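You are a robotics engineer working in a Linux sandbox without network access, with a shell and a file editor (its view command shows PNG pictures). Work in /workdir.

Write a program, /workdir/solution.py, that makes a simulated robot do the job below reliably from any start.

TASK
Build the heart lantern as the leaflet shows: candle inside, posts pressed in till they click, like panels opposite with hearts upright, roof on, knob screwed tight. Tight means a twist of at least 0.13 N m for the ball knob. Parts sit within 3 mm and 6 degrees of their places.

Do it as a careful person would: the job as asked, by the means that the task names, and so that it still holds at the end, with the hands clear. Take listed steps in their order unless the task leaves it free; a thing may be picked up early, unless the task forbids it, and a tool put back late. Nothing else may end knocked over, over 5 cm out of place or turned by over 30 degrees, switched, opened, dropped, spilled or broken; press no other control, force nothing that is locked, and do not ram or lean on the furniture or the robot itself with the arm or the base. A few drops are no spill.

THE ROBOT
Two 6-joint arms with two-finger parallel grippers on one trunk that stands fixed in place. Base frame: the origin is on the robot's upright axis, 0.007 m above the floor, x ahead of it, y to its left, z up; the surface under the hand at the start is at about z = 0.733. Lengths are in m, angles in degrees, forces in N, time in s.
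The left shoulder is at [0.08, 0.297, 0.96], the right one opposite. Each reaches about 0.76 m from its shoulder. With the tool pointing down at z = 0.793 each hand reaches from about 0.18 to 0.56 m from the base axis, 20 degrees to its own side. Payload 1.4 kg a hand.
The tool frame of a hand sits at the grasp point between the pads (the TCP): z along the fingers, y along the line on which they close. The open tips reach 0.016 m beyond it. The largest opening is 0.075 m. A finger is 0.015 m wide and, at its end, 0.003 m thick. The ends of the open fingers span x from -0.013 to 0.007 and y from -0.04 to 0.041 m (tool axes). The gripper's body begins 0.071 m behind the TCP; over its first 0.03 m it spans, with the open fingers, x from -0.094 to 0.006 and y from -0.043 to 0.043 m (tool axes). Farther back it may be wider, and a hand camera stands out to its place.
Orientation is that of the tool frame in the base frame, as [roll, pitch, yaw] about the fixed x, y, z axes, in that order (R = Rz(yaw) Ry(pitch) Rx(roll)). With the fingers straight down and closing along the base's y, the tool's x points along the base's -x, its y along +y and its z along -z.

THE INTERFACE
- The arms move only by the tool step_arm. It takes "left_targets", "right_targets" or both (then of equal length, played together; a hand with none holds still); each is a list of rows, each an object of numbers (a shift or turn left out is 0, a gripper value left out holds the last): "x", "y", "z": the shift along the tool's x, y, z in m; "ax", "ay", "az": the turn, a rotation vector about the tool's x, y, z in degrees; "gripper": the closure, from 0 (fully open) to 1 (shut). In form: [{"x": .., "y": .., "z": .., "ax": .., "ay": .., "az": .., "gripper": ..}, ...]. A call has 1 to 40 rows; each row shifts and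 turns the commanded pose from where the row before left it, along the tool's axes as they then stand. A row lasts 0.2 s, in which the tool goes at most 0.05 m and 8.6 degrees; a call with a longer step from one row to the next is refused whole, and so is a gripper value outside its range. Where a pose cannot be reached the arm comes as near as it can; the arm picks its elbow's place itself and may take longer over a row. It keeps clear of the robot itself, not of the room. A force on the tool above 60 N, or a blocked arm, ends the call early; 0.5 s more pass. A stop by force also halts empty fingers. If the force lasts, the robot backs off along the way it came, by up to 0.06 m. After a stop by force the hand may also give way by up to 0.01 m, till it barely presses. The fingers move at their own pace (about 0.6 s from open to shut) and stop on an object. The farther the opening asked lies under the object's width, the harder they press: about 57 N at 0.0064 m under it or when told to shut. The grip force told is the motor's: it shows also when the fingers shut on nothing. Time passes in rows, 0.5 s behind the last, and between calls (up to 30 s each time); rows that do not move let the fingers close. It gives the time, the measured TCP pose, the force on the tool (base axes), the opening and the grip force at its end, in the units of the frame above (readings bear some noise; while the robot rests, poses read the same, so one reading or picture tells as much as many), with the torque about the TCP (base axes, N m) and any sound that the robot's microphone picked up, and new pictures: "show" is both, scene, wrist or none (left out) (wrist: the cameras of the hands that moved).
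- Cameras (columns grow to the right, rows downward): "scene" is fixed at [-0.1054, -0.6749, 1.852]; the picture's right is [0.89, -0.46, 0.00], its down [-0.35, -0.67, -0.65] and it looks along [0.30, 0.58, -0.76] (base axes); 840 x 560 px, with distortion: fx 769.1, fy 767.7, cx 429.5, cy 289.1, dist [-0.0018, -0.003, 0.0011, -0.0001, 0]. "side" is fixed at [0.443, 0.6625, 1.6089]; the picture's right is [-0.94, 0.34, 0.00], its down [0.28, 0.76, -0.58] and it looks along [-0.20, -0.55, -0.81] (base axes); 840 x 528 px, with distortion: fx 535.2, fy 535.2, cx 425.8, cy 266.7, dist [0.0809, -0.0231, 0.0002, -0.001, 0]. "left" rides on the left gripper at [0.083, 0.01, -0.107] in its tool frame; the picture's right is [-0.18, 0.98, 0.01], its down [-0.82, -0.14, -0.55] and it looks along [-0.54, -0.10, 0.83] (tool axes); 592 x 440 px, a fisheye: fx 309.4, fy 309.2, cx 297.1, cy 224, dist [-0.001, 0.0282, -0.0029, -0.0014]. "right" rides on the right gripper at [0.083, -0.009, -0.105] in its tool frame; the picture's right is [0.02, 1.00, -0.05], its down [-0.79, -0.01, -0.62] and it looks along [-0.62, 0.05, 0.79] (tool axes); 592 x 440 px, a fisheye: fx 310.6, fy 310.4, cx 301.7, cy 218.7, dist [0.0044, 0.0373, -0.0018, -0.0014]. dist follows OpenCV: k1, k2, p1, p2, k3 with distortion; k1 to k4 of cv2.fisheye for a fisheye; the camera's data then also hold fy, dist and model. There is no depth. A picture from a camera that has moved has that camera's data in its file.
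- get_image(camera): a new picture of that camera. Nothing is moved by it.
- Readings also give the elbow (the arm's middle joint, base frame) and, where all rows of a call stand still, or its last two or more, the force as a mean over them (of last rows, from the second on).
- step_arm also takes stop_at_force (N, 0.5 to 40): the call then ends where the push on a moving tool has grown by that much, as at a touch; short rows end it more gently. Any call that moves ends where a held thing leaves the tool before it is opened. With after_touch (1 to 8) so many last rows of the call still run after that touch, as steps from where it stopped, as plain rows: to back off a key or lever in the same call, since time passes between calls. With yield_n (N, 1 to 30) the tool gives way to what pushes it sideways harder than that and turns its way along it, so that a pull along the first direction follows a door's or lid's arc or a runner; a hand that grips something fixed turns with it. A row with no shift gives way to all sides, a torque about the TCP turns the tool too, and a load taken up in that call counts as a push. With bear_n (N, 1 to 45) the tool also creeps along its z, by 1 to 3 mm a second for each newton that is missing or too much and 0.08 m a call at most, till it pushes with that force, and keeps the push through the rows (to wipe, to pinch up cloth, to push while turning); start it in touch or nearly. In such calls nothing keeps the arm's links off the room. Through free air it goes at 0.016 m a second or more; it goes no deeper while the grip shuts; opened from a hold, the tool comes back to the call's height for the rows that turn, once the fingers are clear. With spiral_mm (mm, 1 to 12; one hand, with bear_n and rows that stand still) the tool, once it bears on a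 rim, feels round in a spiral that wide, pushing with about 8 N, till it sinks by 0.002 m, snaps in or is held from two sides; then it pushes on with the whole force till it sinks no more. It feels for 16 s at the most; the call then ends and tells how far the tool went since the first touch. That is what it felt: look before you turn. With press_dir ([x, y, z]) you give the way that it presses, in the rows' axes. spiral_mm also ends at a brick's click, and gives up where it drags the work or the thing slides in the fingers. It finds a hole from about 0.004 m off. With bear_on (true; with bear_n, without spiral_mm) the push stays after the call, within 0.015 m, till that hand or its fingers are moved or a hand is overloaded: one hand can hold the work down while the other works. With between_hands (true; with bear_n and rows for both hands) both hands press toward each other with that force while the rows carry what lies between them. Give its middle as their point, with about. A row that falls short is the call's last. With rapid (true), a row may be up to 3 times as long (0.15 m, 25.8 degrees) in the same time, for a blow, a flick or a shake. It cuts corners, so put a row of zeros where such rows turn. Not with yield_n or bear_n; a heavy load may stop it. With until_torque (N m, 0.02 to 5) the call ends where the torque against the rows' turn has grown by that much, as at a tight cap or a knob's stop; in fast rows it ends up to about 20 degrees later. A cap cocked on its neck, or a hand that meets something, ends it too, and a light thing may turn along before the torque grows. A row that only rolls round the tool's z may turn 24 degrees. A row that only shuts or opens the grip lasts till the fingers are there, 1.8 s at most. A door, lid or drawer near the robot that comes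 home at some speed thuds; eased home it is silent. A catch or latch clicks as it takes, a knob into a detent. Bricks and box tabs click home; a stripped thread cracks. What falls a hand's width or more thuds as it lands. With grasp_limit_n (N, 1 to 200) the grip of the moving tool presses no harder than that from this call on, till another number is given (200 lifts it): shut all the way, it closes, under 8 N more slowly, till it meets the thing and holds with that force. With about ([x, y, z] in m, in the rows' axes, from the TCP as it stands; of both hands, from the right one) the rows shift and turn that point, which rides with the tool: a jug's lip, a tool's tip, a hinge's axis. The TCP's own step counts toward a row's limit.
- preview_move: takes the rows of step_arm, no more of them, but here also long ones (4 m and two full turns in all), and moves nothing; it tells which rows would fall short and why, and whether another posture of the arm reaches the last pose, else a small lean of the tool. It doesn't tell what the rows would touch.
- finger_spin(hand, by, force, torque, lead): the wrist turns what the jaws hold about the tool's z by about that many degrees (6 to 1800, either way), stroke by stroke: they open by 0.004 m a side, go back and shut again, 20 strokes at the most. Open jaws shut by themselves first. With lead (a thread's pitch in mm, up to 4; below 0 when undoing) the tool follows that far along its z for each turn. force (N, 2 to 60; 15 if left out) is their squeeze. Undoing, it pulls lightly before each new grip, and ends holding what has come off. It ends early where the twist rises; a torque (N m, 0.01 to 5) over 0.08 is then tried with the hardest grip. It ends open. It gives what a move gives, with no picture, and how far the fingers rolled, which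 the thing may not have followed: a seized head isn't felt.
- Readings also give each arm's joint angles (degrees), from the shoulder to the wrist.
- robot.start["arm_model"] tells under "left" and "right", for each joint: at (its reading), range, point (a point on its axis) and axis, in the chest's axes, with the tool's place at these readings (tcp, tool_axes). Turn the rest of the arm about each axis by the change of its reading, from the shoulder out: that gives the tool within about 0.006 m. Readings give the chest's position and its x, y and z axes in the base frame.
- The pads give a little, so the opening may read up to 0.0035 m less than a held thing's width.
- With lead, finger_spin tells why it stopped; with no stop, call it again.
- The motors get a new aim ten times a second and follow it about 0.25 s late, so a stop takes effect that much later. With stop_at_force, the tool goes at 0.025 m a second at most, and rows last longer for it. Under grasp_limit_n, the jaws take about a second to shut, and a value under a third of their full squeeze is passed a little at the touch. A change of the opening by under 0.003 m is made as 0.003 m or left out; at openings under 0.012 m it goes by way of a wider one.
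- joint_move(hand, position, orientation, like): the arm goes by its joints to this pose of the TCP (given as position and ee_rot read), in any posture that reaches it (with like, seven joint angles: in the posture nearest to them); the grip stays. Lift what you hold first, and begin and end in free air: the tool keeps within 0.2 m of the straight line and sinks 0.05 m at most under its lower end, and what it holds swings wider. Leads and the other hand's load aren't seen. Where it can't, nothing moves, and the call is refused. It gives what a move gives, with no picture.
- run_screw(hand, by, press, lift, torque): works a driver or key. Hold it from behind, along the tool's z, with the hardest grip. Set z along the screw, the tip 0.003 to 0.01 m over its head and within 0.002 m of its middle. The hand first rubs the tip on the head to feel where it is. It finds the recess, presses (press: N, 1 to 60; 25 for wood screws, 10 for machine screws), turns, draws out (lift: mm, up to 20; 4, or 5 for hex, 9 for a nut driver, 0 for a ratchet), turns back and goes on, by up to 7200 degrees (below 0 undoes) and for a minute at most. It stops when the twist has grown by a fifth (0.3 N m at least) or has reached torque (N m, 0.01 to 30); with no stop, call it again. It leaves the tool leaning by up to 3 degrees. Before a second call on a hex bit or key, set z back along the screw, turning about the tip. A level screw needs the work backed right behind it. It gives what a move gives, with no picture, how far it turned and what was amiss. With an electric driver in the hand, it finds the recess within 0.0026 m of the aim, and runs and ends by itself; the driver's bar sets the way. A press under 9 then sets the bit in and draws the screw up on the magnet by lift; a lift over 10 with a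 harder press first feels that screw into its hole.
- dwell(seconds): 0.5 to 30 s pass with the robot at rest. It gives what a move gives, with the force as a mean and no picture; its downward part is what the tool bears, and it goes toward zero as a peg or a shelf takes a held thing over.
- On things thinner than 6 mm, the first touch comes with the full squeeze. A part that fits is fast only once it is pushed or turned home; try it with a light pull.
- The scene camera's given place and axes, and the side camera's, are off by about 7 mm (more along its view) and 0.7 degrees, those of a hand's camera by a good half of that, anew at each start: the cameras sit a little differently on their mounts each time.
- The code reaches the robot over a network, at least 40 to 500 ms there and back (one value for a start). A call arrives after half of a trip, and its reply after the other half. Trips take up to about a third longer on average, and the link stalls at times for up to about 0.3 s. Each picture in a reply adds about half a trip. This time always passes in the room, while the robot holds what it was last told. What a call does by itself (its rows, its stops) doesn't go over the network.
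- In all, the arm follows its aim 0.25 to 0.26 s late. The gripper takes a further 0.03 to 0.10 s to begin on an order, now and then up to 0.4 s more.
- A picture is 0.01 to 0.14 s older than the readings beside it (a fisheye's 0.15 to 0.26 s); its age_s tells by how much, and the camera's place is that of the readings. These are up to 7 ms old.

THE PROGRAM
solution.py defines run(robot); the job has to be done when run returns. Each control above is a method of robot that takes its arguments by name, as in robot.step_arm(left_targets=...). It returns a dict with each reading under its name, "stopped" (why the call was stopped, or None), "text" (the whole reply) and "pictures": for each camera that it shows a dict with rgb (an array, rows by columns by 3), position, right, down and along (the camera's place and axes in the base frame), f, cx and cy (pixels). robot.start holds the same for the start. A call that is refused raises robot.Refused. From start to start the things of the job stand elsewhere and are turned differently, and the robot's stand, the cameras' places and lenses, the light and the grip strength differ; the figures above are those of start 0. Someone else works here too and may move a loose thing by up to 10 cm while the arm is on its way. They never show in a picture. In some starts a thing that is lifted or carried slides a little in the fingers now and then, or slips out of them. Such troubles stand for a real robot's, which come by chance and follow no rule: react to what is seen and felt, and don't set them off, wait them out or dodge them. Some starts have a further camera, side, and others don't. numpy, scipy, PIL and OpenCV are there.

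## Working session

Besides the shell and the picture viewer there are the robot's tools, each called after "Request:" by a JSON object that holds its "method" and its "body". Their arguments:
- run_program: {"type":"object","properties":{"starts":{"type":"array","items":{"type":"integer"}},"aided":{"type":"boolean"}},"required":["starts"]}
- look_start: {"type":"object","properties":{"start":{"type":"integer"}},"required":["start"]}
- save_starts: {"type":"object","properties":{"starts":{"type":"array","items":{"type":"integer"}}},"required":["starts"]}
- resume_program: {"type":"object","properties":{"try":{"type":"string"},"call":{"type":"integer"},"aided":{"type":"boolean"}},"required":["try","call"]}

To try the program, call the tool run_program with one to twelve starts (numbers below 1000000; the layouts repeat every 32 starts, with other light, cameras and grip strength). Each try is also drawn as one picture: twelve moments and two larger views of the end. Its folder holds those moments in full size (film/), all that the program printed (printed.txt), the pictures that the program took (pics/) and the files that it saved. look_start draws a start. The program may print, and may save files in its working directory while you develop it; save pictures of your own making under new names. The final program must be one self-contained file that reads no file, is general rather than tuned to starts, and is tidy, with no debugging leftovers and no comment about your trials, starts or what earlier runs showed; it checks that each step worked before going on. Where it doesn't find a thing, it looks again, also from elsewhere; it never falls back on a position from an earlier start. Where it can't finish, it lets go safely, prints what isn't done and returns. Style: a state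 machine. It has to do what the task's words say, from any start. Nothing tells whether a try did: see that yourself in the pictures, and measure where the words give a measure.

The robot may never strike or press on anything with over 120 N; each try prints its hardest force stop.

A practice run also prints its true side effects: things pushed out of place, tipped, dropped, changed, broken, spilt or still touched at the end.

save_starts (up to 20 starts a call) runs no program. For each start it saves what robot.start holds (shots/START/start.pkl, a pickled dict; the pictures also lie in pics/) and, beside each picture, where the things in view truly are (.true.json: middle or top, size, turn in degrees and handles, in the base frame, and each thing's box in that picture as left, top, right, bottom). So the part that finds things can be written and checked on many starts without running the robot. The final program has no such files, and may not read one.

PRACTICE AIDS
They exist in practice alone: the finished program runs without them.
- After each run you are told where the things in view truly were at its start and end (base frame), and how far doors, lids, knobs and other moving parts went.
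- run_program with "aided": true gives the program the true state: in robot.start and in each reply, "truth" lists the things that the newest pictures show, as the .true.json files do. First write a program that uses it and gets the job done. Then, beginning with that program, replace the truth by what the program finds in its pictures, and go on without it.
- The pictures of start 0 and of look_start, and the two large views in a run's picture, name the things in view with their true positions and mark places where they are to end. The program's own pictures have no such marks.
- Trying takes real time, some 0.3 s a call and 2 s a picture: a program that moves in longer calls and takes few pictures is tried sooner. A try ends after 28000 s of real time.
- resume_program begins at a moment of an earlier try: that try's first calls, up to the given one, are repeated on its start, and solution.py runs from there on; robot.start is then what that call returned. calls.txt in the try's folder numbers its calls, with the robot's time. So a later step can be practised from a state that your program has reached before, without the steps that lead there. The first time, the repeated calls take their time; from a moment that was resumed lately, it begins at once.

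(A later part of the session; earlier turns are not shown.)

```bash
cd /workdir && cat src/70_job.py
```

```text
# ---------------------------------------------------------------- the job

# Where the left hand surveys the table from (the right one mirrors it): x, y, z, heading, tilt, roll.
LOOKOUTS = ((0.26, 0.30, 1.00, 0, 4, 0), (0.33, 0.42, 0.99, -40, 22, 15), (0.46, 0.30, 0.99, -15, 22, -25),
            (0.44, 0.16, 0.98, -60, 20, 35), (0.36, 0.03, 1.00, -35, 18, -30), (0.24, 0.06, 0.98, 10, 8, -35),
            (0.27, 0.17, 1.03, -35, 12, 0), (0.27, 0.30, 1.00, -40, 28, 0))
# How the left hand holds the knob up to be looked at, and from where it looks at it in the other hand.
SHOWINGS = ((0.43, 0.01, 1.15, -38, 85, 90), (0.43, 0.01, 1.15, -90, 85, 0), (0.43, 0.01, 1.15, -38, 85, -90))
ONLOOK = (0.43, 0.09, 1.18, -80, 75, 0)
LOOKOUT_SCATTER = (0.03, 0.04, 0.01, 15, 5, 15)
# Twists as the wrist reads them, its friction included (N m): the knob runs freely below the first; it is
# tight at the last, or where the lantern itself turns under the second.
FREE_TWIST, FIRM_TWIST, TIGHT_TWIST = 0.15, 0.22, 0.31
MOST_SETBACKS, MOST_STEPS = 4, 36
SINK = 2.5 * MM  # a part that sinks this far below the mouth of its place has gone in


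class Job:
    """The state machine: each state is a method that does one stage of the work and returns the next state."""

    def __init__(self, robot):
        self.arms = [Arm(name, robot.start) for name in ("left", "right")]
        self.world = World(self.arms)
        self.mover = Mover(robot, self.world)
        self.planner = Planner(self.world, self.mover)
        self.step = self.stroke = None
        self.strokes = self.strained = 0
        self.knob_rolled = False
        self.setbacks = []
        self.handled = []

    def tour(self):
        """Pictures of the whole table from the free hands; after a setback they are taken from elsewhere."""
        world, moments = self.world, []
        for arm in sorted(self.arms, key=lambda arm: world.load(arm) is None):
            for lookout in () if world.load(arm) else LOOKOUTS:
                tool = arm.stance(*(lookout + RANDOM.uniform(-1, 1, 6) * LOOKOUT_SCATTER * bool(self.setbacks)))
                for height in (0, 0.08):
                    with contextlib.suppress(NoWay):
                        self.mover.travel(arm, raised(tool, height), TRAVEL_ROOM * bool(world.known()))
                        moments.append(self.mover.snapshot(arm))
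                        break
            self.mover.rest(arm)
        return moments

    def review(self, moments):
        """Finds anew what is not where it was; a part lost on its way to a seat is looked for there first."""
        world, step = self.world, self.step
        world.confirm(moments)
        part = step.part if step and step.taken and step.place.seat is not None else None
        if part and part.pose is None:
            world.find_on_base(part, moments, step.goal(np.arange(-6 * MM, step.place.depth + 6 * MM, 3 * MM)))
        world.find_loose(moments)
        if part and part.holder is world.base:
            self.check_seat()

    def look(self, *parts):
        """Looks with both hand cameras; the parts and what they stand on have to be about where they were."""
        watched = {}
        for part in [part.holder for part in parts if isinstance(part.holder, Part)] + list(parts):
            turns = part.shape is not KNOB
            if part.holder in self.arms:
                watched[part] = spread((1, 0.1, 1), np.multiply((0.1, 1, 0.1), turns), -part.pose[:3, 3])
            elif part.shape in CARRIERS:
                watched[part] = spread((1.5, 1.5, 0.1), (0.01, 0.01, 1))
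            else:
                watched[part] = spread((0.5 if part.holder else 1) * np.array([1, 1, 0.5]),
                                       (part.shape.wobble, part.shape.wobble, 1.5 * turns))
        missing = self.world.update(self.mover.snapshot(*self.arms), watched)
        if missing:
            raise Setback(f"the {missing[0].shape.name} is not where it was")

    def look_at_work(self):
        self.look(*[self.world.base] * (self.step.place.seat is not None), self.step.part)

    def holds(self, arm, part):
        return -2.8 < arm.gap / MM - HANDLING[part.shape].width * self.world.scale < 2

    def shut(self, arm, part):
        self.mover.grip(arm, 0)
        say('   gap', arm.gap, round(HANDLING[part.shape].width * self.world.scale, 1), ROBOT.last[arm.name+'_finger_force'])
        if not self.holds(arm, part):
            raise Setback(f"the fingers did not close on the {part.shape.name}")

    def check_seat(self):
        """The step's part counts as seated only if it is seen to lie in its place."""
        part, place = self.step.part, self.step.place
        middle = pose(Z * HANDLING[part.shape].grip * MM / 2)
        miss = offset(place.frame @ middle, part.pose @ middle)
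        if part.shape is KNOB:
            miss[2] = max(miss[2], 0)
        say('   SITS', mmdeg(miss))
        sits = length(miss[:3]) < 2.7 * MM and length(miss[3:5 + bool(part.shape.period)]) < 5.5 * DEG
        part.seat = place.seat if sits or part.clicked() else None

    def undone(self):
        return [part for shapes in ORDER for part in self.world.kind(*shapes) if part.seat is None or not part.fast]

    def onward(self):
        """The state that goes on with a part in the hand."""
        return self.show_knob if self.knob_rolled and self.undone() == self.world.kind(KNOB) else self.line_up

    # -- states

    def survey(self):
        world, moments = self.world, self.tour()
        if world.board is None:
            for arm in self.arms:
                calibrate_camera(arm, [moment.pictures[0] for moment in moments if moment.pictures[0].arm is arm])
            world.calibrate(moments)
            world.find_loose(moments)
        else:
            self.review(moments)
        knob, = world.kind(KNOB)
        if self.setbacks or knob.pose is None or world.board.distance(knob.pose[None, :3, 3]) > 4 * MM:
            self.knob_rolled = True
        say('SURVEY', round(self.world.scale, 3), [(p.shape.name, round(p.score, 2)) for p in self.world.parts[1:] if np.isscalar(p.score) and p.score < .5])
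        return self.choose

    def choose(self):
        world, planner, undone = self.world, self.planner, self.undone()
        held = world.load(self.arms[0]) or world.load(self.arms[1])
        if not undone:
            return self.finish
        if len(self.setbacks) > MOST_SETBACKS or len(self.handled) > MOST_STEPS:
            self.step = held and planner.parking_step(held)
            return self.line_up if self.step else self.finish
        for part in undone:
            if part.pose is None and (part.shape is not KNOB or part is undone[0]):
                raise Setback(f"the {part.shape.name} is not in sight")
        slack = next((part for part in undone if part.seat is not None), None)
        if held and self.step.place.seat is None:
            return self.line_up
        if slack and slack.shape is KNOB:
            return self.set_on
        step = planner.palm_step(slack) if slack else None
        if undone[0].shape is CANDLE and not held:
            step = planner.opening_step(self.handled.count(world.base) < 3)
        shapes, = (shapes for shapes in ORDER if (held or undone[0]).shape in shapes)
        self.step = step or planner.next_step(world.kind(*shapes))
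        self.handled.append(self.step.part)
        return self.onward() if held else self.reach

    def reach(self):
        step, mover = self.step, self.mover
        mover.text = ""
        mover.grip(step.arm, step.opening)
        mover.travel(step.arm, step.source(step.hover))
        self.look(step.part)
        return self.take

    def take(self):
        step, mover, world = self.step, self.mover, self.world
        arm, part = step.arm, step.part
        mover.approach(arm, step.source(step.hover), 2 * MM)
        for _ in range(3):
            mover.approach(arm, step.source(), 1.2 * MM)
            self.look(part)
            slip = offset(pose(), inverse(world.hand(arm)) @ step.source())
            say('   slip', mmdeg(slip).round(1))
            if length(slip[:3] * (0.6, 1, 0.6)) < 2 * MM:
                break
        self.shut(arm, part)
        step.taken = True
        if step.handling is PALM:
            return self.press
        held, stand = nudged(pose(), slip * (1, 0, 1, 0, 1, 0)) @ inverse(step.grasp), part.holder
        turns = np.multiply((0.4, 1, 0.5), part.shape is not KNOB)
        world.put(part, held, spread((1, 0.4, 1), turns, -held[:3, 3]), arm)
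        if part.shape is POST or stand is world.base:
            mover.slide(part, raised(world.place(part), step.clear))
        else:
            mover.lift(arm, step.clear)
        self.look(*filter(None, (stand, part)))
        return self.onward()

    def show_knob(self):
        """Turns a knob that may have rolled before the other hand's camera, to see where its hole is."""
        mover, arm, knob, moments = self.mover, self.step.arm, self.step.part, []
        other = mover.other(arm)
        for showing in SHOWINGS:
            mover.travel(arm, arm.stance(*showing))
            if not moments:
                mover.travel(other, other.stance(*ONLOOK))
            moments.append(mover.snapshot(*self.arms))
        mover.rest(other)
        self.world.find_hole(knob, moments)
        self.step = self.planner.next_step([knob])
        return self.line_up

    def line_up(self):
        step, mover = self.step, self.mover
        depth = step.place.depth
        mover.travel(step.arm, step.tool(depth + HOVER))
        tools = step.tool(np.array([depth + HOVER, 0, depth]))
        if step.part.shape is KNOB:
            tools = np.r_[step.goal() @ turned(Z, (-30, -FIRST_STROKE)) @ inverse(step.part.pose), tools]
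        mover.watch(step.arm, carry(step.goal(depth), step.corners), tools)
        self.look_at_work()
        mover.approach(step.arm, step.tool(depth + 8 * MM), 1.5 * MM, step.part.pose[:3, 3])
        self.look_at_work()
        return self.insert

    def insert(self):
        step, mover = self.step, self.mover
        part, depth, aside = step.part, step.place.depth, np.zeros(3)
        for attempt in itertools.count(1) if depth else ():
            mover.slide(part, pose(aside) @ step.goal(depth - SINK), LIGHT_TOUCH)
            miss = offset(step.goal(depth), self.world.place(part))
            say('   PECK', mmdeg(miss).round(1))
            if miss[2] < -SINK:
                break
            aside[:2] -= 0.4 * miss[:2]
            mover.slide(part, step.goal(depth + 8 * MM))
            if attempt == 8:
                raise Setback(f"the {part.shape.name} does not go in")
            self.look_at_work()
        mover.slide(part, step.goal(), LIGHT_TOUCH)
        say('   down', mmdeg(offset(step.goal(), self.world.place(part))).round(1))
        if step.place.seat is None:
            return self.release
        return {POST: self.press, KNOB: self.start_thread}.get(part.shape, self.release)

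    def press(self):
        step, mover, world = self.step, self.mover, self.world
        arm, other, touch = step.arm, mover.other(step.arm), step.arm.reading
        force = 3
        while ("snap" not in mover.text and force < step.handling.push
               and mover.bearable(arm, touch, [force + 3], mover.arm_boxes(other, other.angles))):
            mover.follow(arm, world.command_for(arm, touch, force + np.arange(1, 4)))
            force += 3
            say('      ', force, arm.force, mmdeg(offset(touch, arm.reading)).round(1))
        if "snap" not in mover.text and step.handling is PALM:
            mover.shake_along(arm, world.command_for(arm, touch, np.full(10, force - 2)), 0.8)
        say('   pressed', force, 'snap' in mover.text)
        mover.follow(arm, world.command_for(arm, touch, np.arange(force, 2, -3)))
        return self.release

    def start_thread(self):
        step, world = self.step, self.world
        tools = step.goal() @ turned(Z, -np.arange(0, FIRST_STROKE + 1, 3)) @ inverse(step.part.pose)
        self.mover.follow(step.arm, world.command_for(step.arm, world.reading_for(step.arm, tools), 1.5))
        return self.release

    def release(self):
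        step, mover, world = self.step, self.mover, self.world
        arm, part = step.arm, step.part
        mover.follow(arm, [arm.reading] * 2)
        frame, seated = world.place(part), step.place.seat is not None
        if part.shape in (BASE, KNOB):
            axis, middle = rotate(frame, part.axis), pose(Z * KNOB_MIDDLE * world.scale * MM)
            frame = (pose((*(frame @ middle)[:2, 3], (step.goal() @ middle)[2, 3])) @ inverse(middle)
                     @ turned(Z, heading(frame)))
            part.axis = axis @ frame[:3, :3] if axis[2] < np.cos(25 * DEG) else Z
        if seated:
            world.put(part, inverse(world.base.pose) @ frame, spread(1, part.shape is not KNOB), world.base)
        else:
            world.settle(part, frame)
        mover.grip(arm, step.opening)
        mover.lift(arm, step.hover + 0.01)
        part.fast |= part.shape is POST and "snap" in mover.text
        self.look_at_work()
        if seated:
            self.check_seat()
        mover.rest(mover.other(arm))
        mover.rest(arm)
        return self.choose

    def set_on(self):
        knob, = self.world.kind(KNOB)
        arm, grasp, sweep = self.stroke = self.planner.stroke(knob)
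        frame, handling = self.world.place(knob), HANDLING[KNOB]
        self.mover.grip(arm, handling.opening(self.world.scale))
        self.mover.travel(arm, raised(frame @ grasp, handling.hover * MM))
        self.mover.watch(arm, carry(frame, compass(4) * 0.015), frame @ turned(Z, np.linspace(-sweep, 0, 7)) @ grasp)
        self.look(*self.world.kind(ROOF, KNOB))
        self.strokes = self.strained = 0
        return self.screw

    def screw(self):
        """One clockwise stroke of the knob, slowly once the twist rises."""
        mover, world = self.mover, self.world
        (arm, grasp, sweep), (roof, knob) = self.stroke, world.kind(ROOF, KNOB)

        def readings(angles):
            return world.reading_for(arm, world.place(knob) @ turned(Z, -np.asarray(angles)) @ grasp)

        mover.approach(arm, world.place(knob) @ grasp, 1.5 * MM)
        self.look(roof, knob)
        say('   knob on roof', (inverse(roof.pose) @ knob.pose)[:3, 3] / world.scale / MM - Z * ROOF_TOP, 'base', heading(world.base.pose).round(1))
        mover.approach(arm, world.place(knob) @ grasp, 1 * MM)
        self.shut(arm, knob)
        angle, twist, tight, log = 0, 0, False, []
        while angle < sweep and not tight:
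            free = twist < FREE_TWIST
            way = np.linspace(angle, min(angle + (15 if free else 3), sweep), 4)
            mover.follow(arm, world.command_for(arm, readings(way[1:]), 1.5 if free else 4))
            angle, twist = way[-1], abs(arm.torque[2])
            self.strained += np.ptp(way) * (twist > FIRM_TWIST and not free)
            tight = twist > TIGHT_TWIST or self.strained > 25
            log.append(f'{arm.torque[2] * 100:.0f}')
        say('   twist', *log)
        mover.follow(arm, [arm.reading] * 2)
        mover.grip(arm, HANDLING[KNOB].opening(world.scale))
        self.strokes += 1
        if tight:
            return self.inspect
        if self.strokes * sweep > 3600:
            raise Setback("the knob turns but does not tighten")
        mover.follow(arm, readings(np.linspace(angle, 0, int(angle / 6) + 2)))
        return self.screw

    def inspect(self):
        """Looks whether the knob that has stopped turning is down on the roof."""
        mover, world = self.mover, self.world
        arm, (roof, knob) = self.stroke[0], world.kind(ROOF, KNOB)
        mover.lift(arm, HANDLING[KNOB].hover * MM)
        self.look(roof, knob)
        say('   knob on roof', (inverse(roof.pose) @ knob.pose)[:3, 3] / world.scale / MM - Z * ROOF_TOP, 'base', heading(world.base.pose).round(1))
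        if (inverse(roof.pose) @ knob.pose)[2, 3] > (ROOF_TOP * world.scale + 3) * MM:
            raise Setback("the knob jams short of the roof")
        knob.fast = True
        mover.rest(mover.other(arm))
        mover.rest(arm)
        return self.choose

    def recover(self):
        """Gets both hands up and clear, so that the table can be surveyed anew."""
        world, mover = self.world, self.mover
        world.surveyed = False
        for arm in self.arms:
            part = world.load(arm)
            if part and not self.holds(arm, part):
                say('DROPPED', part.shape.name, arm.gap)
                part.forget()
            if not world.load(arm):
                mover.grip(arm, arm.gap + 0.012)
            mover.rise(arm)
        for arm in sorted(self.arms, key=lambda arm: -arm.reading[1, 3] * arm.side):
            mover.rest(arm)
            mover.slacken(arm)
        return self.survey

    def finish(self):
        """Leaves the hands open and clear, and tells what is not done."""
        for arm in self.arms:
            with contextlib.suppress(Setback):
                self.mover.grip(arm, FULL_GAP)
        for part in self.undone():
            print(f"Not done: the {part.shape.name} is not {'in its place' if part.seat is None else 'fast'}.")
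        say('FINISH', len(self.undone()))


def run(robot):
    job = Job(robot)
    state = job.survey
    while state:
        try:
            state = state()
        except Setback as setback:
            print(f"Setback: {setback}.")
            job.setbacks.append(setback)
            state = job.recover if len(job.setbacks) <= MOST_SETBACKS + 3 else job.finish
```

```bash
cd /workdir && export OMP_NUM_THREADS=1 OPENBLAS_NUM_THREADS=1 && python3 dev/brief.py 035 70 | sed -e 's/<[0-9]* CONFIRM[^>]*>//g' | cut -c1-760
```

```text
035_start1020 |86:candL15.|123:postR15.12 |163:postR15.15 |204:postR15.12 |243:postR15.6N |280:palmR59 |303:paneL45.|341:paneL40.|378:paneL35.|415:paneR15.|451:roofR15.|486:knobR15. <523 STROKE 1 165 10.0 -0.27815109001079363> <813 FINISH 0> x14  34  [-0.29 0.21 6.52] base 90.3  [-0.21 -0.23 0.82] base 88.1
035_start1021 |50:candR30.|87:postR15.21 |130:postR15.21N |173:palmR533 |205:postR15.21N |247:palmR530 |277:postR15.12N |316:palmR1530 |347:paneL50.|384:paneL40.|419:paneL35.|455:paneR45.|490:roofR15.|531:knobR50 <536   look knob [0.08 1. 0.15 12.] [6.2 44.7 -1.6 0 0 0] al [0.84 0.17> <536 SETBACK the knob is not where it was> |593:knobR35 <623 HOLE [0 0 1.] [-0.03 0.02 1.] 2.0 1.41>|623:knobR35.. <648 STROKE 1 75 15.0 -0.31379237706633806> <1159 FINISH 0> x34  3 15 10 21 18 30 58  [0.06 -0.11 7.58] base 95.2  [0.2 0.21 0.55] base 94.8
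035_start1022 |50:candL25.|87:postR30..12 |132:postR30.15 |174:postR25.12 |216:postR25.12 |256:paneL40.|293:paneR45.|336:paneL45.|372:paneR50.|409:roofR25.|445:knobR40. <484 STROKE 1 60 30.0 -0.010431517414901016> <1024 FINISH 0> x37  7 11 15 39  [0 -0.12 6.56] base 33.3  [0.06 -0.28 0.49] base 32.5
035_start1023  50 SURVEY 1.03 [('grey panel', np.float64(0.49))]|50:candL30.|86:postR20.18 |129:postR15.12 |169:postR15.12 |209:postR15.12 |252:paneR45.|295:paneR40.|333:paneR55(-1.08).|371:paneR60(-2.15).|409:roofR15.|446:knobR30. <483 STROKE 1 90 15.0 -0.2355356092563245> <823 FINISH 0> x21  17 19 8 50  [0.07 0.32 5.66] base 55.3  [-0.05 0.27 0.72] base 44.8
035_start1024 |50:knobL30relay(-1.77) <53 REACH ["left hand out of reach, approached as far as the arm can: r> <55 REACH ["left hand out of reach, approached as far as the arm can: r> <57 REACH ["left hand out of reach, approached as far as the arm can: r> <57 SETBACK the left arm fell short on its way> <60 REACH ["left hand out of reach, approached as far as the arm can: r> |115:knobL30relay(-2.07) <118 REACH ["left hand out of reach, approached as far as the arm can: > <120 REACH ["left hand out of reach, approached as far as the arm can: > <122 REACH ["left hand out of reach, approached as far as the arm can: > <122 SETBACK the left arm fell short on its way> <125 REACH ["left hand out of reach, approached as far as the arm can: > |215:candL15.|25
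035_start1028 |86:candL5.|123:postR15.21N |166:palmL539 |200:postR20.21N |243:palmL1030 |277:postR35.21N |320:palmL536 |356:postR20.21N |399:palmL539 |433:paneL25.|469:paneL30.|506:paneL15.|542:paneL20.|579:roofR25.|619:knobL20. <656 STROKE 0 105 15.0 -0.10912119146692226> <1011 FINISH 0> x21  39  [0.19 -0.39 6.19] base -179.6  [0.36 -0.13 0.23] base 174.3
035_start1030  50 SURVEY 0.967 [('knob', np.float64(0.48))]|50:candL15.|88:postR25.21N |131:palmL527 |161:postR15.21N |204:palmL536 |236:postR15.21N |281:palmL542 |315:postR35.21N |359:palmL536 |391:paneL15. SITS [-37.22 -3.65 64.76 -3.69 9.85 1.17]|428:paneL20. SITS [3.59 6.43 95.53 -5.25 -6.57 -0.56]|462:paneR45 <467   look base [0.74 0.73 0.42 4.] [0 0 0 0 0 0] pink panel [0.17 0.3> <467 SETBACK the pink panel is not where it was>  524 SURVEY 0.967 [('knob', np.float64(0.48))] <524 SETBACK the pink panel is not in sight>  580 SURVEY 0.967 [('pink panel', np.float64(0.31)), ('knob', np.float64(0.48))] <580 SETBACK the pink panel is not in sight>  636 SURVEY 0.967 [('knob', np.float64(0.48))] <636 SETBACK the pink panel is not in sight>  692 SURVEY 
035_start1032 |50:candL15(-1.03).|86:postR35.21N |129:palmL2030 |160:postL35.21N |203:palmL533 |235:postR35.21N |278:palmL530 |308:postR15.21N |350:palmL533 |381:paneL25.|417:paneL40.|453:paneL30.|489:paneL20. SITS [-1.09 3.4 -0.33 2.2 -0.36 -0.14]|531:paneL20.|566:roofR40.|605:knobL25. <643 STROKE 0 75 15.0 -0.4637479967644517> <1097 FINISH 0> x30  40  [0.34 0.05 6.73] base 8.2  [-0.09 -0.16 0.61] base 7.1
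035_start1033 |50:knobL15relay|123:candL15.|160:postR15 <183 NOWAY left>.12 |207:postR15.9 |249:postR15.12 |289:postR35.9 |328:paneL20.|364:paneL25.|400:paneL20.|443:paneL35.|481:roofR20 <499 NOWAY left>.|518:knobL25. <555 STROKE 0 75 15.0 -0.20391769326797302> <952 FINISH 0> x26  42  [0.05 -0.24 5.68] base 90.0  [-0.13 0.38 0.79] base 82.2
035_start1036 |85:candL15.|120:postR30.9 |159:postR30.6 |198:postR35.6N |238:palmL159 |261:postR40.6 |299:paneL25.|334:paneL35.|371:paneL20.|406:paneL25.|441:roofR25.|479:knobR40. <515 STROKE 0 75 15.0 -0.22404070721073807> <892 FINISH 0> x25  4 21 21 21 22 26 37  [-0.05 -0.13 5.78] base 0.3  [-0.23 0 0.67] base 0.1
035_start1038 |50:candL25.|87:postR15.21N |131:palmR533 |163:postR25.3N |201:palmR1536 |234:postR15.3N |271:palmR536 |303:postR15.21N |345:palmR536  SITS [-0.33 1.1 0.99 -2.6 -0.19 0.55]|378:paneL45(-1.39)...|425:paneL50..|466:paneR55(-1.52).|503:paneL40.|538:roofR15.|574:knobR30. <613 STROKE 1 105 15.0 -0.09669907178547847> <927 FINISH 0> x18  5 0 -3 8 6 25 55  [0.32 -0.09 5.88] base 11.8  [0.06 -0.12 0.77] base 10.7
035_start1050  50 SURVEY 0.939 [('candle', np.float64(0.49))]|50:candL15.|86:postL50.21N |131:palmL1530 |161:postR30 <178 NOWAY left>.21N |205:palmL536 |238:postR45.21N  SITS [-0.02 0.26 8.52 0.08 0.04 -0.33]|281:postL15.21N |325:palmL533 |357:postR35.21N |402:palmL530 |433:paneL15.|468:paneL30.|504:paneL20.|540:paneL25.|576:roofL35.|617:knobL25. <654 STROKE 0 90 15.0 -0.1256814767714807> <988 FINISH 0> x21  6 15 13 42  [0.62 -0.01 5.6] base 12.0  [0.06 -0.21 0.61] base 11.2
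```

```bash
cd /workdir && cat src/60_motion.py src/65_plan.py
```

```text
# ---------------------------------------------------------------- moving

TRAVEL_ROOM = 0.02
AMPLE_ROOM = 0.03
ARM_TO_ARM = 0.04
# Joint swings (degrees) that shake an arm out of its friction.
SHAKE = np.array([0.6, 1.0, 1.0, 0.9, 0.7, 1.0])
LIGHT_TOUCH = 2.5  # N


def clearance(centres, radii, boxes):
    """For each set of balls, how far it keeps from the boxes, up to AMPLE_ROOM."""
    points, radii = centres.reshape(-1, 3), np.tile(radii, len(centres))
    low, high = np.array(points.T - radii - AMPLE_ROOM, order="C"), np.array(points.T + radii + AMPLE_ROOM, order="C")
    room = np.full(len(points), AMPLE_ROOM)
    for box in boxes:
        middle, reach = box.frame[:3, 3:], np.abs(box.frame[:3, :3]) @ box.half[:, None] + box.pad
        near = np.flatnonzero(((high > middle - reach) & (low < middle + reach)).all(0))
        if len(near):
            room[near] = np.minimum(room[near], box.distance(points[near]) - radii[near])
    return room.reshape(centres.shape[:2]).min(1, initial=AMPLE_ROOM)


class Mover:
    """Drives the arms around what the World knows of."""

    def __init__(self, robot, world):
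        self.robot, self.world = robot, world
        self.text = ""
        self.unreached = []

    def call(self, name, **arguments):
        try:
            reply = getattr(self.robot, name)(**arguments)
        except self.robot.Refused as refusal:
            raise Setback(f"{name} was refused: {refusal}") from refusal
        for arm in self.world.arms:
            arm.read(reply)
        self.text += reply["text"]
        return reply

    def follow(self, arm, commands, gap=None, **options):
        """Leads the arm through these commanded poses; tells whether they were all within its reach."""
        rows, reached, here = [], [], arm.command
        for command in commands:
            start, step = here, offset(here, command)
            count = int(max(length(step[:3]) / 0.035, length(step[3:]) / (7.5 * DEG))) + 1
            for k in range(1, count + 1):
                local = offset(pose(), inverse(here) @ nudged(start, step * k / count))
                shift, turn = local[:3].round(4), (local[3:] / DEG).round(1)
                rows.append(dict(zip(("x", "y", "z", "ax", "ay", "az"), np.r_[shift, turn].tolist())))
                here = here @ pose(shift, turn * DEG)
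                reached.append(here)
        if gap is not None:
            rows[0]["gripper"] = float(np.clip(1 - gap / FULL_GAP, 0, 1))
        for first in range(0, len(rows), 40):
            reply = self.call("step_arm", **{arm.name + "_targets": rows[first:first + 40]}, **options)
            if reply["stopped"] or "out of reach" in reply["text"]:
                self.slacken(arm)
                if reply["stopped"]:
                    raise Setback(f"the {arm.name} arm was stopped: {reply['stopped']}")
                say('REACH', [l for l in reply['text'].split('\n') if 'out of reach' in l])
                return False
            arm.command = reached[first:first + 40][-1]
        return True

    def slacken(self, arm):
        """Makes the arm's reading its command, after a move that ended at an unknown one."""
        arm.command = arm.reading
        self.call("joint_move", hand=arm.name, position=arm.command[:3, 3].tolist(),
                  orientation=Rotation.from_matrix(arm.command[:3, :3]).as_euler("xyz", degrees=True).tolist(),
                  like=np.insert(arm.angles, 2, 0).tolist())

    def grip(self, arm, gap, **options):
        self.follow(arm, [arm.command] * 3, gap, **options)

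    def snapshot(self, *arms):
        self.call("dwell", seconds=0.5)
        pictures = [Picture(arm, self.robot.get_image(camera=arm.name)["pictures"][arm.name]["rgb"]) for arm in arms]
        return Moment(self.world.arms, pictures)

    def obstacles(self, but=()):
        """Everything in the way but the arms, what they hold, and the given parts."""
        world = self.world
        boxes = [PLATFORM, Box(pose(), (0.1, -1, 0.5), (1.2, 1, world.level)), *world.fences]
        for part in world.known():
            if part.holder not in world.arms and part not in but:
                boxes += world.part_boxes(part, world.place(part))
        return boxes

    def unknown(self):
        """Where unseen parts may stand, as long as the table is not surveyed."""
        return [] if self.world.surveyed else [Box(pose(), (0.17, -0.7, 0.5), (0.9, 0.7, self.world.level + 0.155))]

    def other(self, arm):
        return self.world.arms[arm is self.world.arms[0]]

    def arm_boxes(self, arm, angles):
        """An arm in this posture, with what it holds, as an obstacle to the other one."""
        tool = arm.true_pose(angles, self.world.errors[arm])
        boxes = arm.boxes(angles, tool, arm.gap, ARM_TO_ARM)
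        for part in self.world.known():
            if part.holder is arm:
                boxes += self.world.part_boxes(part, tool @ part.pose)
        return boxes

    def bulk(self, arm):
        """Balls that fill the hand and what it holds."""
        balls, part, size = arm.hand_balls(arm.gap), self.world.load(arm), self.world.scale * MM
        if part:
            edges = part.shape.edges[::2]
            balls = np.r_[balls, np.c_[carry(part.pose, edges[:, :3] * size), edges[:, 12] * size]]
        return balls

    def room(self, arm, angles, balls, boxes, tools=None):
        """For each posture, how far the arm and the balls on its hand keep from the boxes.

        The robot keeps its arms off its own body by their readings, so that counts too.
        """
        if tools is None:
            tools = arm.true_pose(angles, self.world.errors[arm])
        centres = np.concatenate([carry(tools, balls[:, :3]), arm.link_centres(angles)[:, 3:]], 1)
        return np.minimum(clearance(centres, np.r_[balls[:, 3], LINK_RADII[3:]], boxes),
                          clearance(carry(arm.forward(angles), balls[:, :3]), balls[:, 3], TORSO))

    def route(self, arm, goal, least_room):
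        """Postures that lead from the present one to the goal through free air."""
        other = self.other(arm)
        balls, ends = self.bulk(arm), np.array([arm.solve(arm.command)[0], goal])
        if self.room(arm, ends[1:], balls, self.obstacles()) < least_room:
            raise NoWay(f"the {arm.name} arm has no room where it is to go")
        groups = [(boxes, self.room(arm, ends, balls, boxes))
                  for boxes in (self.obstacles() + self.arm_boxes(other, other.angles), self.unknown()) if boxes]

        def free(postures):
            gain = (length(postures[:, None] - ends) * 0.8 - 2) * MM
            return np.all([self.room(arm, postures, balls, boxes) > np.minimum((end_room + gain).min(1), TRAVEL_ROOM)
                           for boxes, end_room in groups], 0)

        def between(first, second):
            return np.linspace(first, second, int(length(second - first) / 2.5) + 2)

        if free(between(*ends)).all():
            return ends
        nodes = np.linspace(*ends, 900) + RANDOM.standard_normal((900, 6)) * RANDOM.uniform(4, 35, (900, 1))
        above = arm.solve(raised(arm.forward(ends)[:, None], np.arange(0.02, 0.17, 0.02)).reshape(-1, 4, 4))[0]
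        nodes = np.clip(np.r_[above, RANDOM.permutation(nodes)], arm.limits[:, 0] + 3, arm.limits[:, 1] - 3)
        nodes = nodes[(np.abs(arm.solve(arm.forward(nodes))[0] - nodes).max(1) < 1) & (nodes[:, 2] > 18)
                      & (lean(arm.forward(nodes)) > 110)]
        nodes = np.r_[ends, nodes[free(nodes)][:120]]
        costs = length(nodes[:, None] - nodes) + 5
        checked = set()
        for _ in range(300):
            following = dijkstra(costs, indices=1, return_predecessors=True)[1]
            if following[0] < 0:
                break
            path = [0]
            while path[-1] != 1:
                path.append(following[path[-1]])
            for a, b in set(itertools.pairwise(path)) - checked:
                if not free(between(nodes[a], nodes[b])).all():
                    costs[a, b] = costs[b, a] = 0
                    break
                checked.add((a, b))
            else:
                return nodes[path]
        say("NOWAY", arm.name)
        self.unreached.append(arm.true_pose(goal, self.world.errors[arm]))
        raise NoWay(f"the {arm.name} arm finds no free way")

    def travel(self, arm, tool, least_room=-3 * MM):
        """Takes the tool to a true pose, around all that is known."""
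        arm.play = np.zeros(6)
        command = self.world.command_for(arm, self.world.reading_for(arm, tool))
        goal = np.clip(arm.solve(command)[0], arm.limits[:, 0] + 1, arm.limits[:, 1] - 1)
        for _ in range(3):
            commands = []
            for first, second in itertools.pairwise(self.route(arm, goal, least_room)):
                postures = np.linspace(first, second, int(length(second - first) / 5) + 2)[1:]
                commands += [*arm.forward(postures), arm.forward(second)]
            if self.follow(arm, commands):
                return
        self.unreached.append(tool)
        raise Setback(f"the {arm.name} arm fell short on its way")

    def rest(self, arm):
        """Takes the arm up and out to its own side."""
        lift = 0.06 if self.world.load(arm) else 0
        self.travel(arm, arm.stance(0.26 + lift, 0.42, 1.02 + lift, 30, 15 + 200 * lift, 0))

    def lift(self, arm, height):
        """Moves the tool straight up from where it is."""
        readings = raised(arm.reading, np.linspace(0, height, int(height / 0.005) + 2))
        self.follow(arm, self.world.command_for(arm, readings))

    def rise(self, arm):
        """Moves the tool straight up till it has room all round, or as far as the arm goes."""
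        heights, part = np.arange(0, 0.3, 0.01), self.world.load(arm)
        angles, margins = arm.solve(raised(arm.reading, heights))
        count = np.cumprod(margins[1:] > 3).sum() + 1
        clear = self.room(arm, angles[:count], self.bulk(arm), self.obstacles() + self.unknown()) >= TRAVEL_ROOM
        height = heights[clear.argmax() if clear.any() else count - 1]
        if height and part:
            self.slide(part, raised(self.world.place(part), height))
        elif height:
            self.lift(arm, height)

    def bearable(self, arm, reading, force, boxes=()):
        """Whether the command for pressing down with this force stays clear of joint limits and the robot itself."""
        commands = self.world.command_for(arm, reading, force)
        angles, margins = arm.solve(commands)
        return (margins > 0) & (self.room(arm, angles, arm.hand_balls(0.02), boxes, commands) > 6 * MM)

    def shake_along(self, arm, commands, sizes, tip=None, **options):
        """Follows the commands with all joints swinging to and fro, so that none stays stuck in its friction.

        The swings are matched so that the tip (tool axes) hardly moves.
        """
        angles = arm.solve(commands)[0]
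        swings = grid(*[(1, -1)] * 6) * SHAKE
        tips = (arm.forward(angles[0] + np.r_[swings, np.zeros((1, 6))]) @ pose(0 * Z if tip is None else tip))[:, :3, 3]
        swing = swings[length(tips[:-1] - tips[-1]).argmin()] * RANDOM.choice((1, -1))
        beats = np.multiply.outer(sizes * (-1) ** np.arange(len(commands)), swing)
        shaken = commands @ inverse(arm.forward(angles)) @ arm.forward(angles + beats)
        return self.follow(arm, [*shaken, commands[-1]], **options)

    def approach(self, arm, tool, tolerance, tip=None):
        """Goes straight to a true pose nearby, and shakes the arm till its tip has settled there."""
        wanted, at_tip = self.world.reading_for(arm, tool), pose(0 * Z if tip is None else tip)
        command = self.world.command_for(arm, wanted)
        way = offset(arm.command, command)
        shares = np.linspace(0, 1, int(length(way[:3]) / 0.008) + 2)[1:, None]
        if not self.follow(arm, nudged(arm.command, shares * way)):
            self.unreached.append(tool)
            raise Setback(f"the {arm.name} arm fell short of its aim")
        for attempt in range(5):
            miss = offset(arm.reading @ at_tip, wanted @ at_tip)
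            if length(miss * (1, 1, 0.5, 0.04, 0.04, 0.04)) < tolerance * (1 + 0.2 * attempt):
                return
            self.shake_along(arm, np.array([command] * 14), np.linspace(1.6, 0.3, 14), tip)
        say('   approach', mmdeg(offset(arm.reading @ at_tip, wanted @ at_tip)).round(1))

    def slide(self, part, frame, force=0.0):
        """Slides a held part straight up or down to a pose, and bears on it there with the force."""
        arm, tool = part.holder, frame @ inverse(part.pose)
        height = (self.world.hand(arm) - tool)[2, 3]
        way = self.world.reading_for(arm, raised(tool, np.linspace(height, 0, int(abs(height) / 0.005) + 6)))
        commands = self.world.command_for(arm, way)
        if force:
            commands = np.r_[commands, self.world.command_for(arm, way[-1], np.linspace(0, force, 7)[1:])]
        self.shake_along(arm, commands, 0.8, part.pose[:3, 3])

    def vantages(self, arm, points, postures):
        """Tool poses, the best first, from which the arm's camera sees the points, clear of the other arm's postures.

        They look across the view that the other arm's camera has in the last of them.
        """
        other, count = self.other(arm), 4000
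        tools = (pointing(RANDOM.uniform(-150, 150, count), RANDOM.uniform(5, 70, count))
                 @ turned(Z, RANDOM.uniform(-70, 70, count)))
        sights = unit(RANDOM.uniform((-0.45, -0.5, 1), (0.45, -0.15, 1), (count, 3))) * RANDOM.uniform(0.2, 0.5, (count, 1))
        middle = points.mean(0)
        tools = pose(middle - carry(tools @ arm.mount, sights[:, None])[:, 0]) @ tools
        angles, margins = arm.solve(tools)
        rays = unit(middle - (tools @ arm.mount)[:, :3, 3])
        other_ray = unit((middle - (other.forward(postures[-1]) @ other.mount)[:3, 3]) * (1, 1, 0))
        merits = (-length(sights) / 0.12 - 1.5 * (rays @ other_ray) ** 2 - 6 * (rays[:, 2] + 0.55) ** 2
                  - length(angles - arm.angles) / 300)
        last = self.arm_boxes(other, postures[-1])
        boxes = self.obstacles() + [box for posture in (other.angles, *postures) for box in self.arm_boxes(other, posture)]
        order = np.argsort(-merits)
        order = order[margins[order] > 7]
        order = order[self.room(arm, angles[order], arm.hand_balls(arm.gap), boxes, tools[order]) >= AMPLE_ROOM][:40]
        blockers = self.obstacles() + last
        for k in order:
            camera = tools[k] @ arm.mount
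            local, sight = carry(inverse(camera), points), points - camera[:3, 3]
            depth = free_depth(blockers + arm.boxes(angles[k], tools[k], arm.gap), camera[:3, 3], unit(sight))
            merits[k] += 4 * np.mean(arm.lens.shows(local, arm.lens.pixels(local)) & (depth > length(sight) - 0.012))
        return tools[order[np.argsort(-merits[order])]]

    def watch(self, arm, points, tools):
< truncated lines 283-412 >
...          here = -np.maximum(1 - margins / 12, 0) ** 2 - 2 * np.maximum(1 - room / 0.012, 0) ** 2
                    ease[alive] = np.minimum(ease[alive], np.where(room > MM, here, HOPELESS))
                    sights = (lifted @ arm.mount)[:, :3, 3] - middle
                    ease[alive] -= 0.4 * (PLATFORM.depth(middle, sights) < 1) * (room > MM)
                    alive = alive[room > MM]
        return eases.reshape(2, *grasps.shape[:2])

    def pick_ease(self, part, boxes=()):
        """The same where the part is now."""
        world, handling = self.world, HANDLING[part.shape]
        if part.holder not in world.arms:
            return self.ease(part, world.place(part), handling.depth * MM * (part.holder is world.base), boxes)
        eases = np.full((2, *self.grasps(part, handling).shape[:2]), HOPELESS)
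        eases[world.arms.index(part.holder), 0] = 0
        return eases

    def place_ease(self, part, place, boxes=(), handling=None):
        """The same at a place, with the turning or pressing that is to be done there."""
        frame, handling = self.world.locate(place), handling or HANDLING[part.shape]
        eases = self.ease(part, frame, place.depth, boxes, handling)
        if place.seat is not None and part.shape is KNOB:
            strokes = np.minimum.accumulate([np.roll(eases, count, 1) for count in range(10)])
            return strokes[FIRST_STROKE // 15] + 0.1 * strokes.mean(0)
        if place.seat is not None and handling.push:
            tools = frame @ self.grasps(part, handling)
            for arm, ease in zip(self.world.arms, eases):
                alive = ease > HOPELESS
                for share in (0.55, 0.7, 0.85, 1) if alive.any() else ():
                    ease[alive] -= 0.015 * handling.push * ~self.mover.bearable(arm, tools[alive], share * handling.push)
            if handling is not PALM:
                eases += 2 * max(self.place_ease(part, Place(place.frame, 0, place.seat), boxes, PALM).max(), -3)
        return eases

    def step(self, part, pick, place, ease, handling=None):
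        """The best step for a part, given how easily it is picked and how easily it is placed."""
        handling = handling or HANDLING[part.shape]
        merits = pick.max(1) + ease.max(1) - np.minimum(((handling.tilts - 15) / 60) ** 2, 1) - handling.shortfalls / 25
        side, tilt = np.unravel_index(merits.argmax(), merits.shape)
        first, second = pick[side, :, tilt].argmax(), ease[side, :, tilt].argmax()
        place = Place(place.frame @ like_turns(part.shape)[second - first], place.depth, place.seat)
        return Step(self.world, part, self.world.arms[side], self.grasps(part, handling)[first, tilt], place,
                    max(merits.max(), HOPELESS), handling)

    def palm_step(self, post):
        place = Place(post.pose, 0, post.seat)
        ease = self.place_ease(post, place, handling=PALM) - (PALM.tilts / 50) ** 2
        step = self.step(post, ease, place, ease, PALM)
        if step.merit == HOPELESS:
            raise Setback("no arm can press the post with its palm")
        say('PLAN palm', step.arm.name, 'seat', place.seat, 'tilt', round(180 - lean(step.grasp)), round(step.merit, 2))
        return step

    def seats(self, shape):
        handling, size = HANDLING[shape], self.world.scale * MM
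        return [Place(turned(Z, 90 * seat) @ pose(np.multiply(handling.seat, size)), handling.depth * size, seat)
                for seat in range(handling.count)]

    def free_seats(self, parts):
        return [place for place in self.seats(parts[0].shape) if all(part.seat != place.seat for part in parts)]

    def schemes(self, parts, picks, crowded=False):
        """Each way to share out the free seats among the loose parts, like parts opposite, as a list of steps.

        If crowded, each seat is rated as if it were the last one to be filled.
        """
        world, places, steps = self.world, self.free_seats(parts), {}
        loose = [part for part in parts if part.seat is None]
        for place in places:
            boxes = [box for other in places if crowded and other is not place
                     for box in world.part_boxes(loose[0], world.locate(other))]
            ease = self.place_ease(loose[0], place, boxes)
            steps.update({(part, place.seat): self.step(part, picks[part], place, ease) for part in loose})
        for seats in itertools.permutations(place.seat for place in places):
            shapes = {part.seat: part.shape for part in parts} | {seat: part.shape for part, seat in zip(loose, seats)}
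            if all(shapes[seat] is shapes[(seat + 2) % len(parts)] for seat in seats):
                yield [steps[pair] for pair in zip(loose, seats)]

    def free_spots(self, parts, radius, count, boxes=()):
        """Spots on the board near the robot, some way apart, with this much room from the boxes and all other parts."""
        world = self.world
        spots = TABLE + Z * world.level
        inside = world.board.half[:2] - np.abs(carry(world.board.inward, spots)[:, :2])
        spots = spots[(inside.min(1) > radius) & (spots[:, 0] > 0.2 + radius)]
        boxes = [*boxes] + [world.part_boxes(other, world.place(other))[0] for other in world.known() if other not in parts]
        room = np.min([box.distance(spots * (1, 1, 0) + Z * box.frame[2, 3]) for box in boxes], 0) - radius
        spots, room = spots[room > 0.025], room[room > 0.025]
        chosen = []
        for spot in spots[np.argsort(length(spots[:, :2] - (0.35, 0.05)) - 2 * np.minimum(room, 0.07))]:
            if len(chosen) < count and all(length(spot - other) > 0.06 for other in chosen):
                chosen.append(spot)
        return chosen

    def prospects(self, picks):
        """The summed merit of all steps, with the base where it is now taken to be."""
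        total = 0
        for shapes in ORDER:
            parts = self.world.kind(*shapes)
            if parts[0] not in picks:
                continue
            merit = max(sum(step.merit for step in scheme) for scheme in self.schemes(parts, picks, crowded=POST in shapes))
            if len(parts) == 1 and merit < -DETOUR:
                merit = max(merit, self.place_ease(parts[0], self.seats(shapes[0])[0]).max() - DETOUR)
            total += merit
        return total

    def base_step(self):
        """A step that takes the empty base to where it is much easier to build on, or None. The knob may have to give way."""
        world, base, (knob,) = self.world, self.world.base, self.world.kind(KNOB)
        picks = {part: self.pick_ease(part) for part in world.known() if part.shape in HANDLING}
        best, best_merit = None, self.prospects(picks) + 2 * DETOUR
        say('PROSPECTS', round(best_merit - 2 * DETOUR, 1))
        radius, poses = 1.2 * BASE_HALF * world.scale * MM, (base.pose, knob.pose)
        spots = [(spot, 0) for spot in self.free_spots([base], radius, 5)]
        spots += [(spot, 2 * DETOUR) for spot in self.free_spots([base, knob], radius, 2)]
        for (spot, cost), yaw in itertools.product(spots, (0, 22.5, 45, 67.5)):
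            if best_merit < -DETOUR - cost:
                place = Place(pose(spot) @ turned(Z, yaw))
                base.pose, knob.pose = place.frame, None
                step = self.step(base, picks[base], place, self.place_ease(base, place))
                merit = 3 * step.merit + self.prospects(picks) - cost
                if merit > best_merit:
                    best, best_merit = step, merit
        base.pose, knob.pose = poses
        say('   best', round(best_merit, 1))
        return best

    def slots(self, part):
        """The places in the rack for this kind of part."""
        rack, size = self.world.rack(part), self.world.scale * MM
        if rack is None:
            return []
        pitch, floor, depth = (60, 9, TENON) if part.shape is POST else (55, 8, 20)
        frames = rack.pose @ pose(grid(np.arange(-1.5, 2) * pitch, (0,), (floor,)) * size) @ turned(Z, 90)
        return [Place(frame, depth * size) for frame in frames]

    def urgency(self, part):
        """First comes a part that is held, then one astray on the base, then a panel that a jolt would topple."""
        if part.holder in (*self.world.arms, self.world.base):
            return 100 if part.holder is self.world.base else 200
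        frame = self.world.place(part)
        return 2 * (part.shape in PANELS and all(length((slot.frame - frame)[:3, 3]) > 0.015 for slot in self.slots(part)))

    def resting_places(self, part, boxes=()):
        """Where a part can be set down to be taken anew."""
        if part.shape in RACKS:
            others = [other for other in self.world.known() if other not in (part, self.world.rack(part))]
            return [slot for slot in self.slots(part)
                    if all(length((slot.frame - self.world.place(other))[:3, 3]) > 0.02 for other in others)]
        radius = 0.095 if part.shape in (BASE, ROOF) else 0.035
        return [Place(pose(spot) @ turned(Z, yaw)) for spot in self.free_spots([part], radius, 8, boxes)
                for yaw in range(0, part.shape.period or 1, 30)]

    def detour(self, part, seat, least_merit, boxes=()):
        """The best step to a resting place from which the part gets to its seat, if both together have that merit."""
        best, pick, final = None, self.pick_ease(part), self.place_ease(part, seat)
        for place in self.resting_places(part, boxes):
            ease = self.place_ease(part, place, boxes)
            step = self.step(part, pick, place, ease)
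            merit = step.merit + self.step(part, ease, place, final).merit
            if merit > least_merit:
                best, least_merit = step, merit
        return best

    def opening_step(self, base_may_move):
        """A step that readies the table before the building begins, or None.

        The base goes to a better spot if there is one, and before that the roof or the knob comes
        out of a corner that the lantern would close off.
        """
        world, size = self.world, self.world.scale * MM
        base_step = self.base_step() if base_may_move else None
        stand = base_step.goal() if base_step else world.base.pose
        lantern = [Box(stand, np.multiply((-60, -60, 0), size), np.multiply((60, 60, WALL_TOP), size))]
        for part in world.kind(ROOF, KNOB):
            seat, = self.seats(part.shape)
            if part.pose is not None:
                in_the_way = base_step and lantern[0].distance(world.place(part)[None, :3, 3]) < 0.035
                later = HOPELESS if in_the_way else self.pick_ease(part, lantern).max()
                step = later < -DETOUR and self.detour(part, Place(stand @ seat.frame), later + DETOUR / 2, lantern)
                if step or in_the_way:
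                    step and say('PLAN', part.shape.name, step.arm.name, 'seat', None, 'tilt', round(180 - lean(step.grasp)), round(step.merit, 2))
                    return step
            lantern += world.part_boxes(part, stand @ seat.frame)
        return base_step

    def parking_step(self, part):
        """A step that sets a held part down out of the way, or None."""
        steps = [self.step(part, self.pick_ease(part), place, self.place_ease(part, place))
                 for place in self.resting_places(part)]
        return max((step for step in steps if step.merit > HOPELESS), key=lambda step: step.merit, default=None)

    def righting_step(self, knob):
        """A step that sets a rolled knob down with its hole turned as far toward the table as the hand can lean."""
        pick, grasps, holds = self.pick_ease(knob), self.grasps(knob, HANDLING[KNOB]), self.grasps(knob, ROLLING)
        leans = np.arccos(np.clip(knob.axis @ grasps[..., :3, :3] @ holds[0, :, 2, :3].T, -1, 1)) / DEG
        steps = []
        for place in self.resting_places(knob):
            ease = self.place_ease(knob, place, handling=ROLLING)
            merits = pick[..., None] + ease.max(1)[:, None, None] - leans / 30 + 10 * np.mean(ease > -1) - 1
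            side, turn, first, last = np.unravel_index(merits.argmax(), merits.shape)
            frame = raised(place.frame, MM) @ holds[ease[side, :, last].argmax(), last] @ inverse(grasps[turn, first])
            steps.append(Step(self.world, knob, self.world.arms[side], grasps[turn, first], Place(frame), merits.max(),
                              HANDLING[KNOB]))
        best = max(steps, key=lambda step: step.merit, default=None)
        if best is None or best.merit <= HOPELESS:
            raise Setback("no arm can turn the knob upright")
        say('RIGHTING', best.arm.name, best.goal()[:2, 3], 'tilt', round(180 - lean(best.grasp)), round(180 - lean(best.goal() @ best.grasp)), rotate(best.goal(), knob.axis), round(best.merit, 2))
        return best

    def stroke(self, knob):
        """The arm, and the tool's poses on the knob, for the longest easy clockwise stroke."""
        ease, tilts = self.ease(knob, self.world.place(knob)), HANDLING[KNOB].tilts
        runs = np.minimum.accumulate([np.roll(ease, count, 1) for count in range(13)])
        merits = runs + np.log(np.arange(13) + 0.01)[:, None, None, None] - np.abs(tilts - 11) / 10
        count, side, first, tilt = np.unravel_index(merits.argmax(), merits.shape)
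        say('STROKE', side, 15 * count, tilts[tilt], runs[count, side, first, tilt])
        return self.world.arms[side], self.grasps(knob, HANDLING[KNOB])[first, tilt], 15 * count

    def next_step(self, parts):
        """The easiest next step for parts of one kind, such that the others can follow."""
        if parts[0].axis[2] < np.cos(15 * DEG):
            return self.righting_step(*parts)
        world, options = self.world, []
        picks = late_picks = {part: self.pick_ease(part) for part in parts if part.seat is None}
        if len(picks) > 1:
            boxes = [box for place in self.free_seats(parts) for box in world.part_boxes(parts[0], world.locate(place))]
            late_picks = {part: picks[part] if part.holder is world.base else self.pick_ease(part, boxes) for part in picks}
        for now, last in zip(self.schemes(parts, picks), self.schemes(parts, late_picks, crowded=len(picks) > 1)):
            total = sum(step.merit for step in now + last)
            options += [(total + step.merit - late.merit + self.urgency(step.part)
                         + HOPELESS * (step.merit == HOPELESS), step) for step, late in zip(now, last)]
        best = max(options, key=lambda option: option[0])[1]
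        part = best.part
        if best.merit < -DETOUR:
            best = self.detour(part, best.place, best.merit + DETOUR) or best
        if best.merit == HOPELESS:
            raise Setback(f"no arm can bring the {part.shape.name} to its place")
        say('PLAN', part.shape.name, best.arm.name, 'seat', best.place.seat, 'tilt', round(180 - lean(best.grasp)), round(best.merit, 2))
        return best
```

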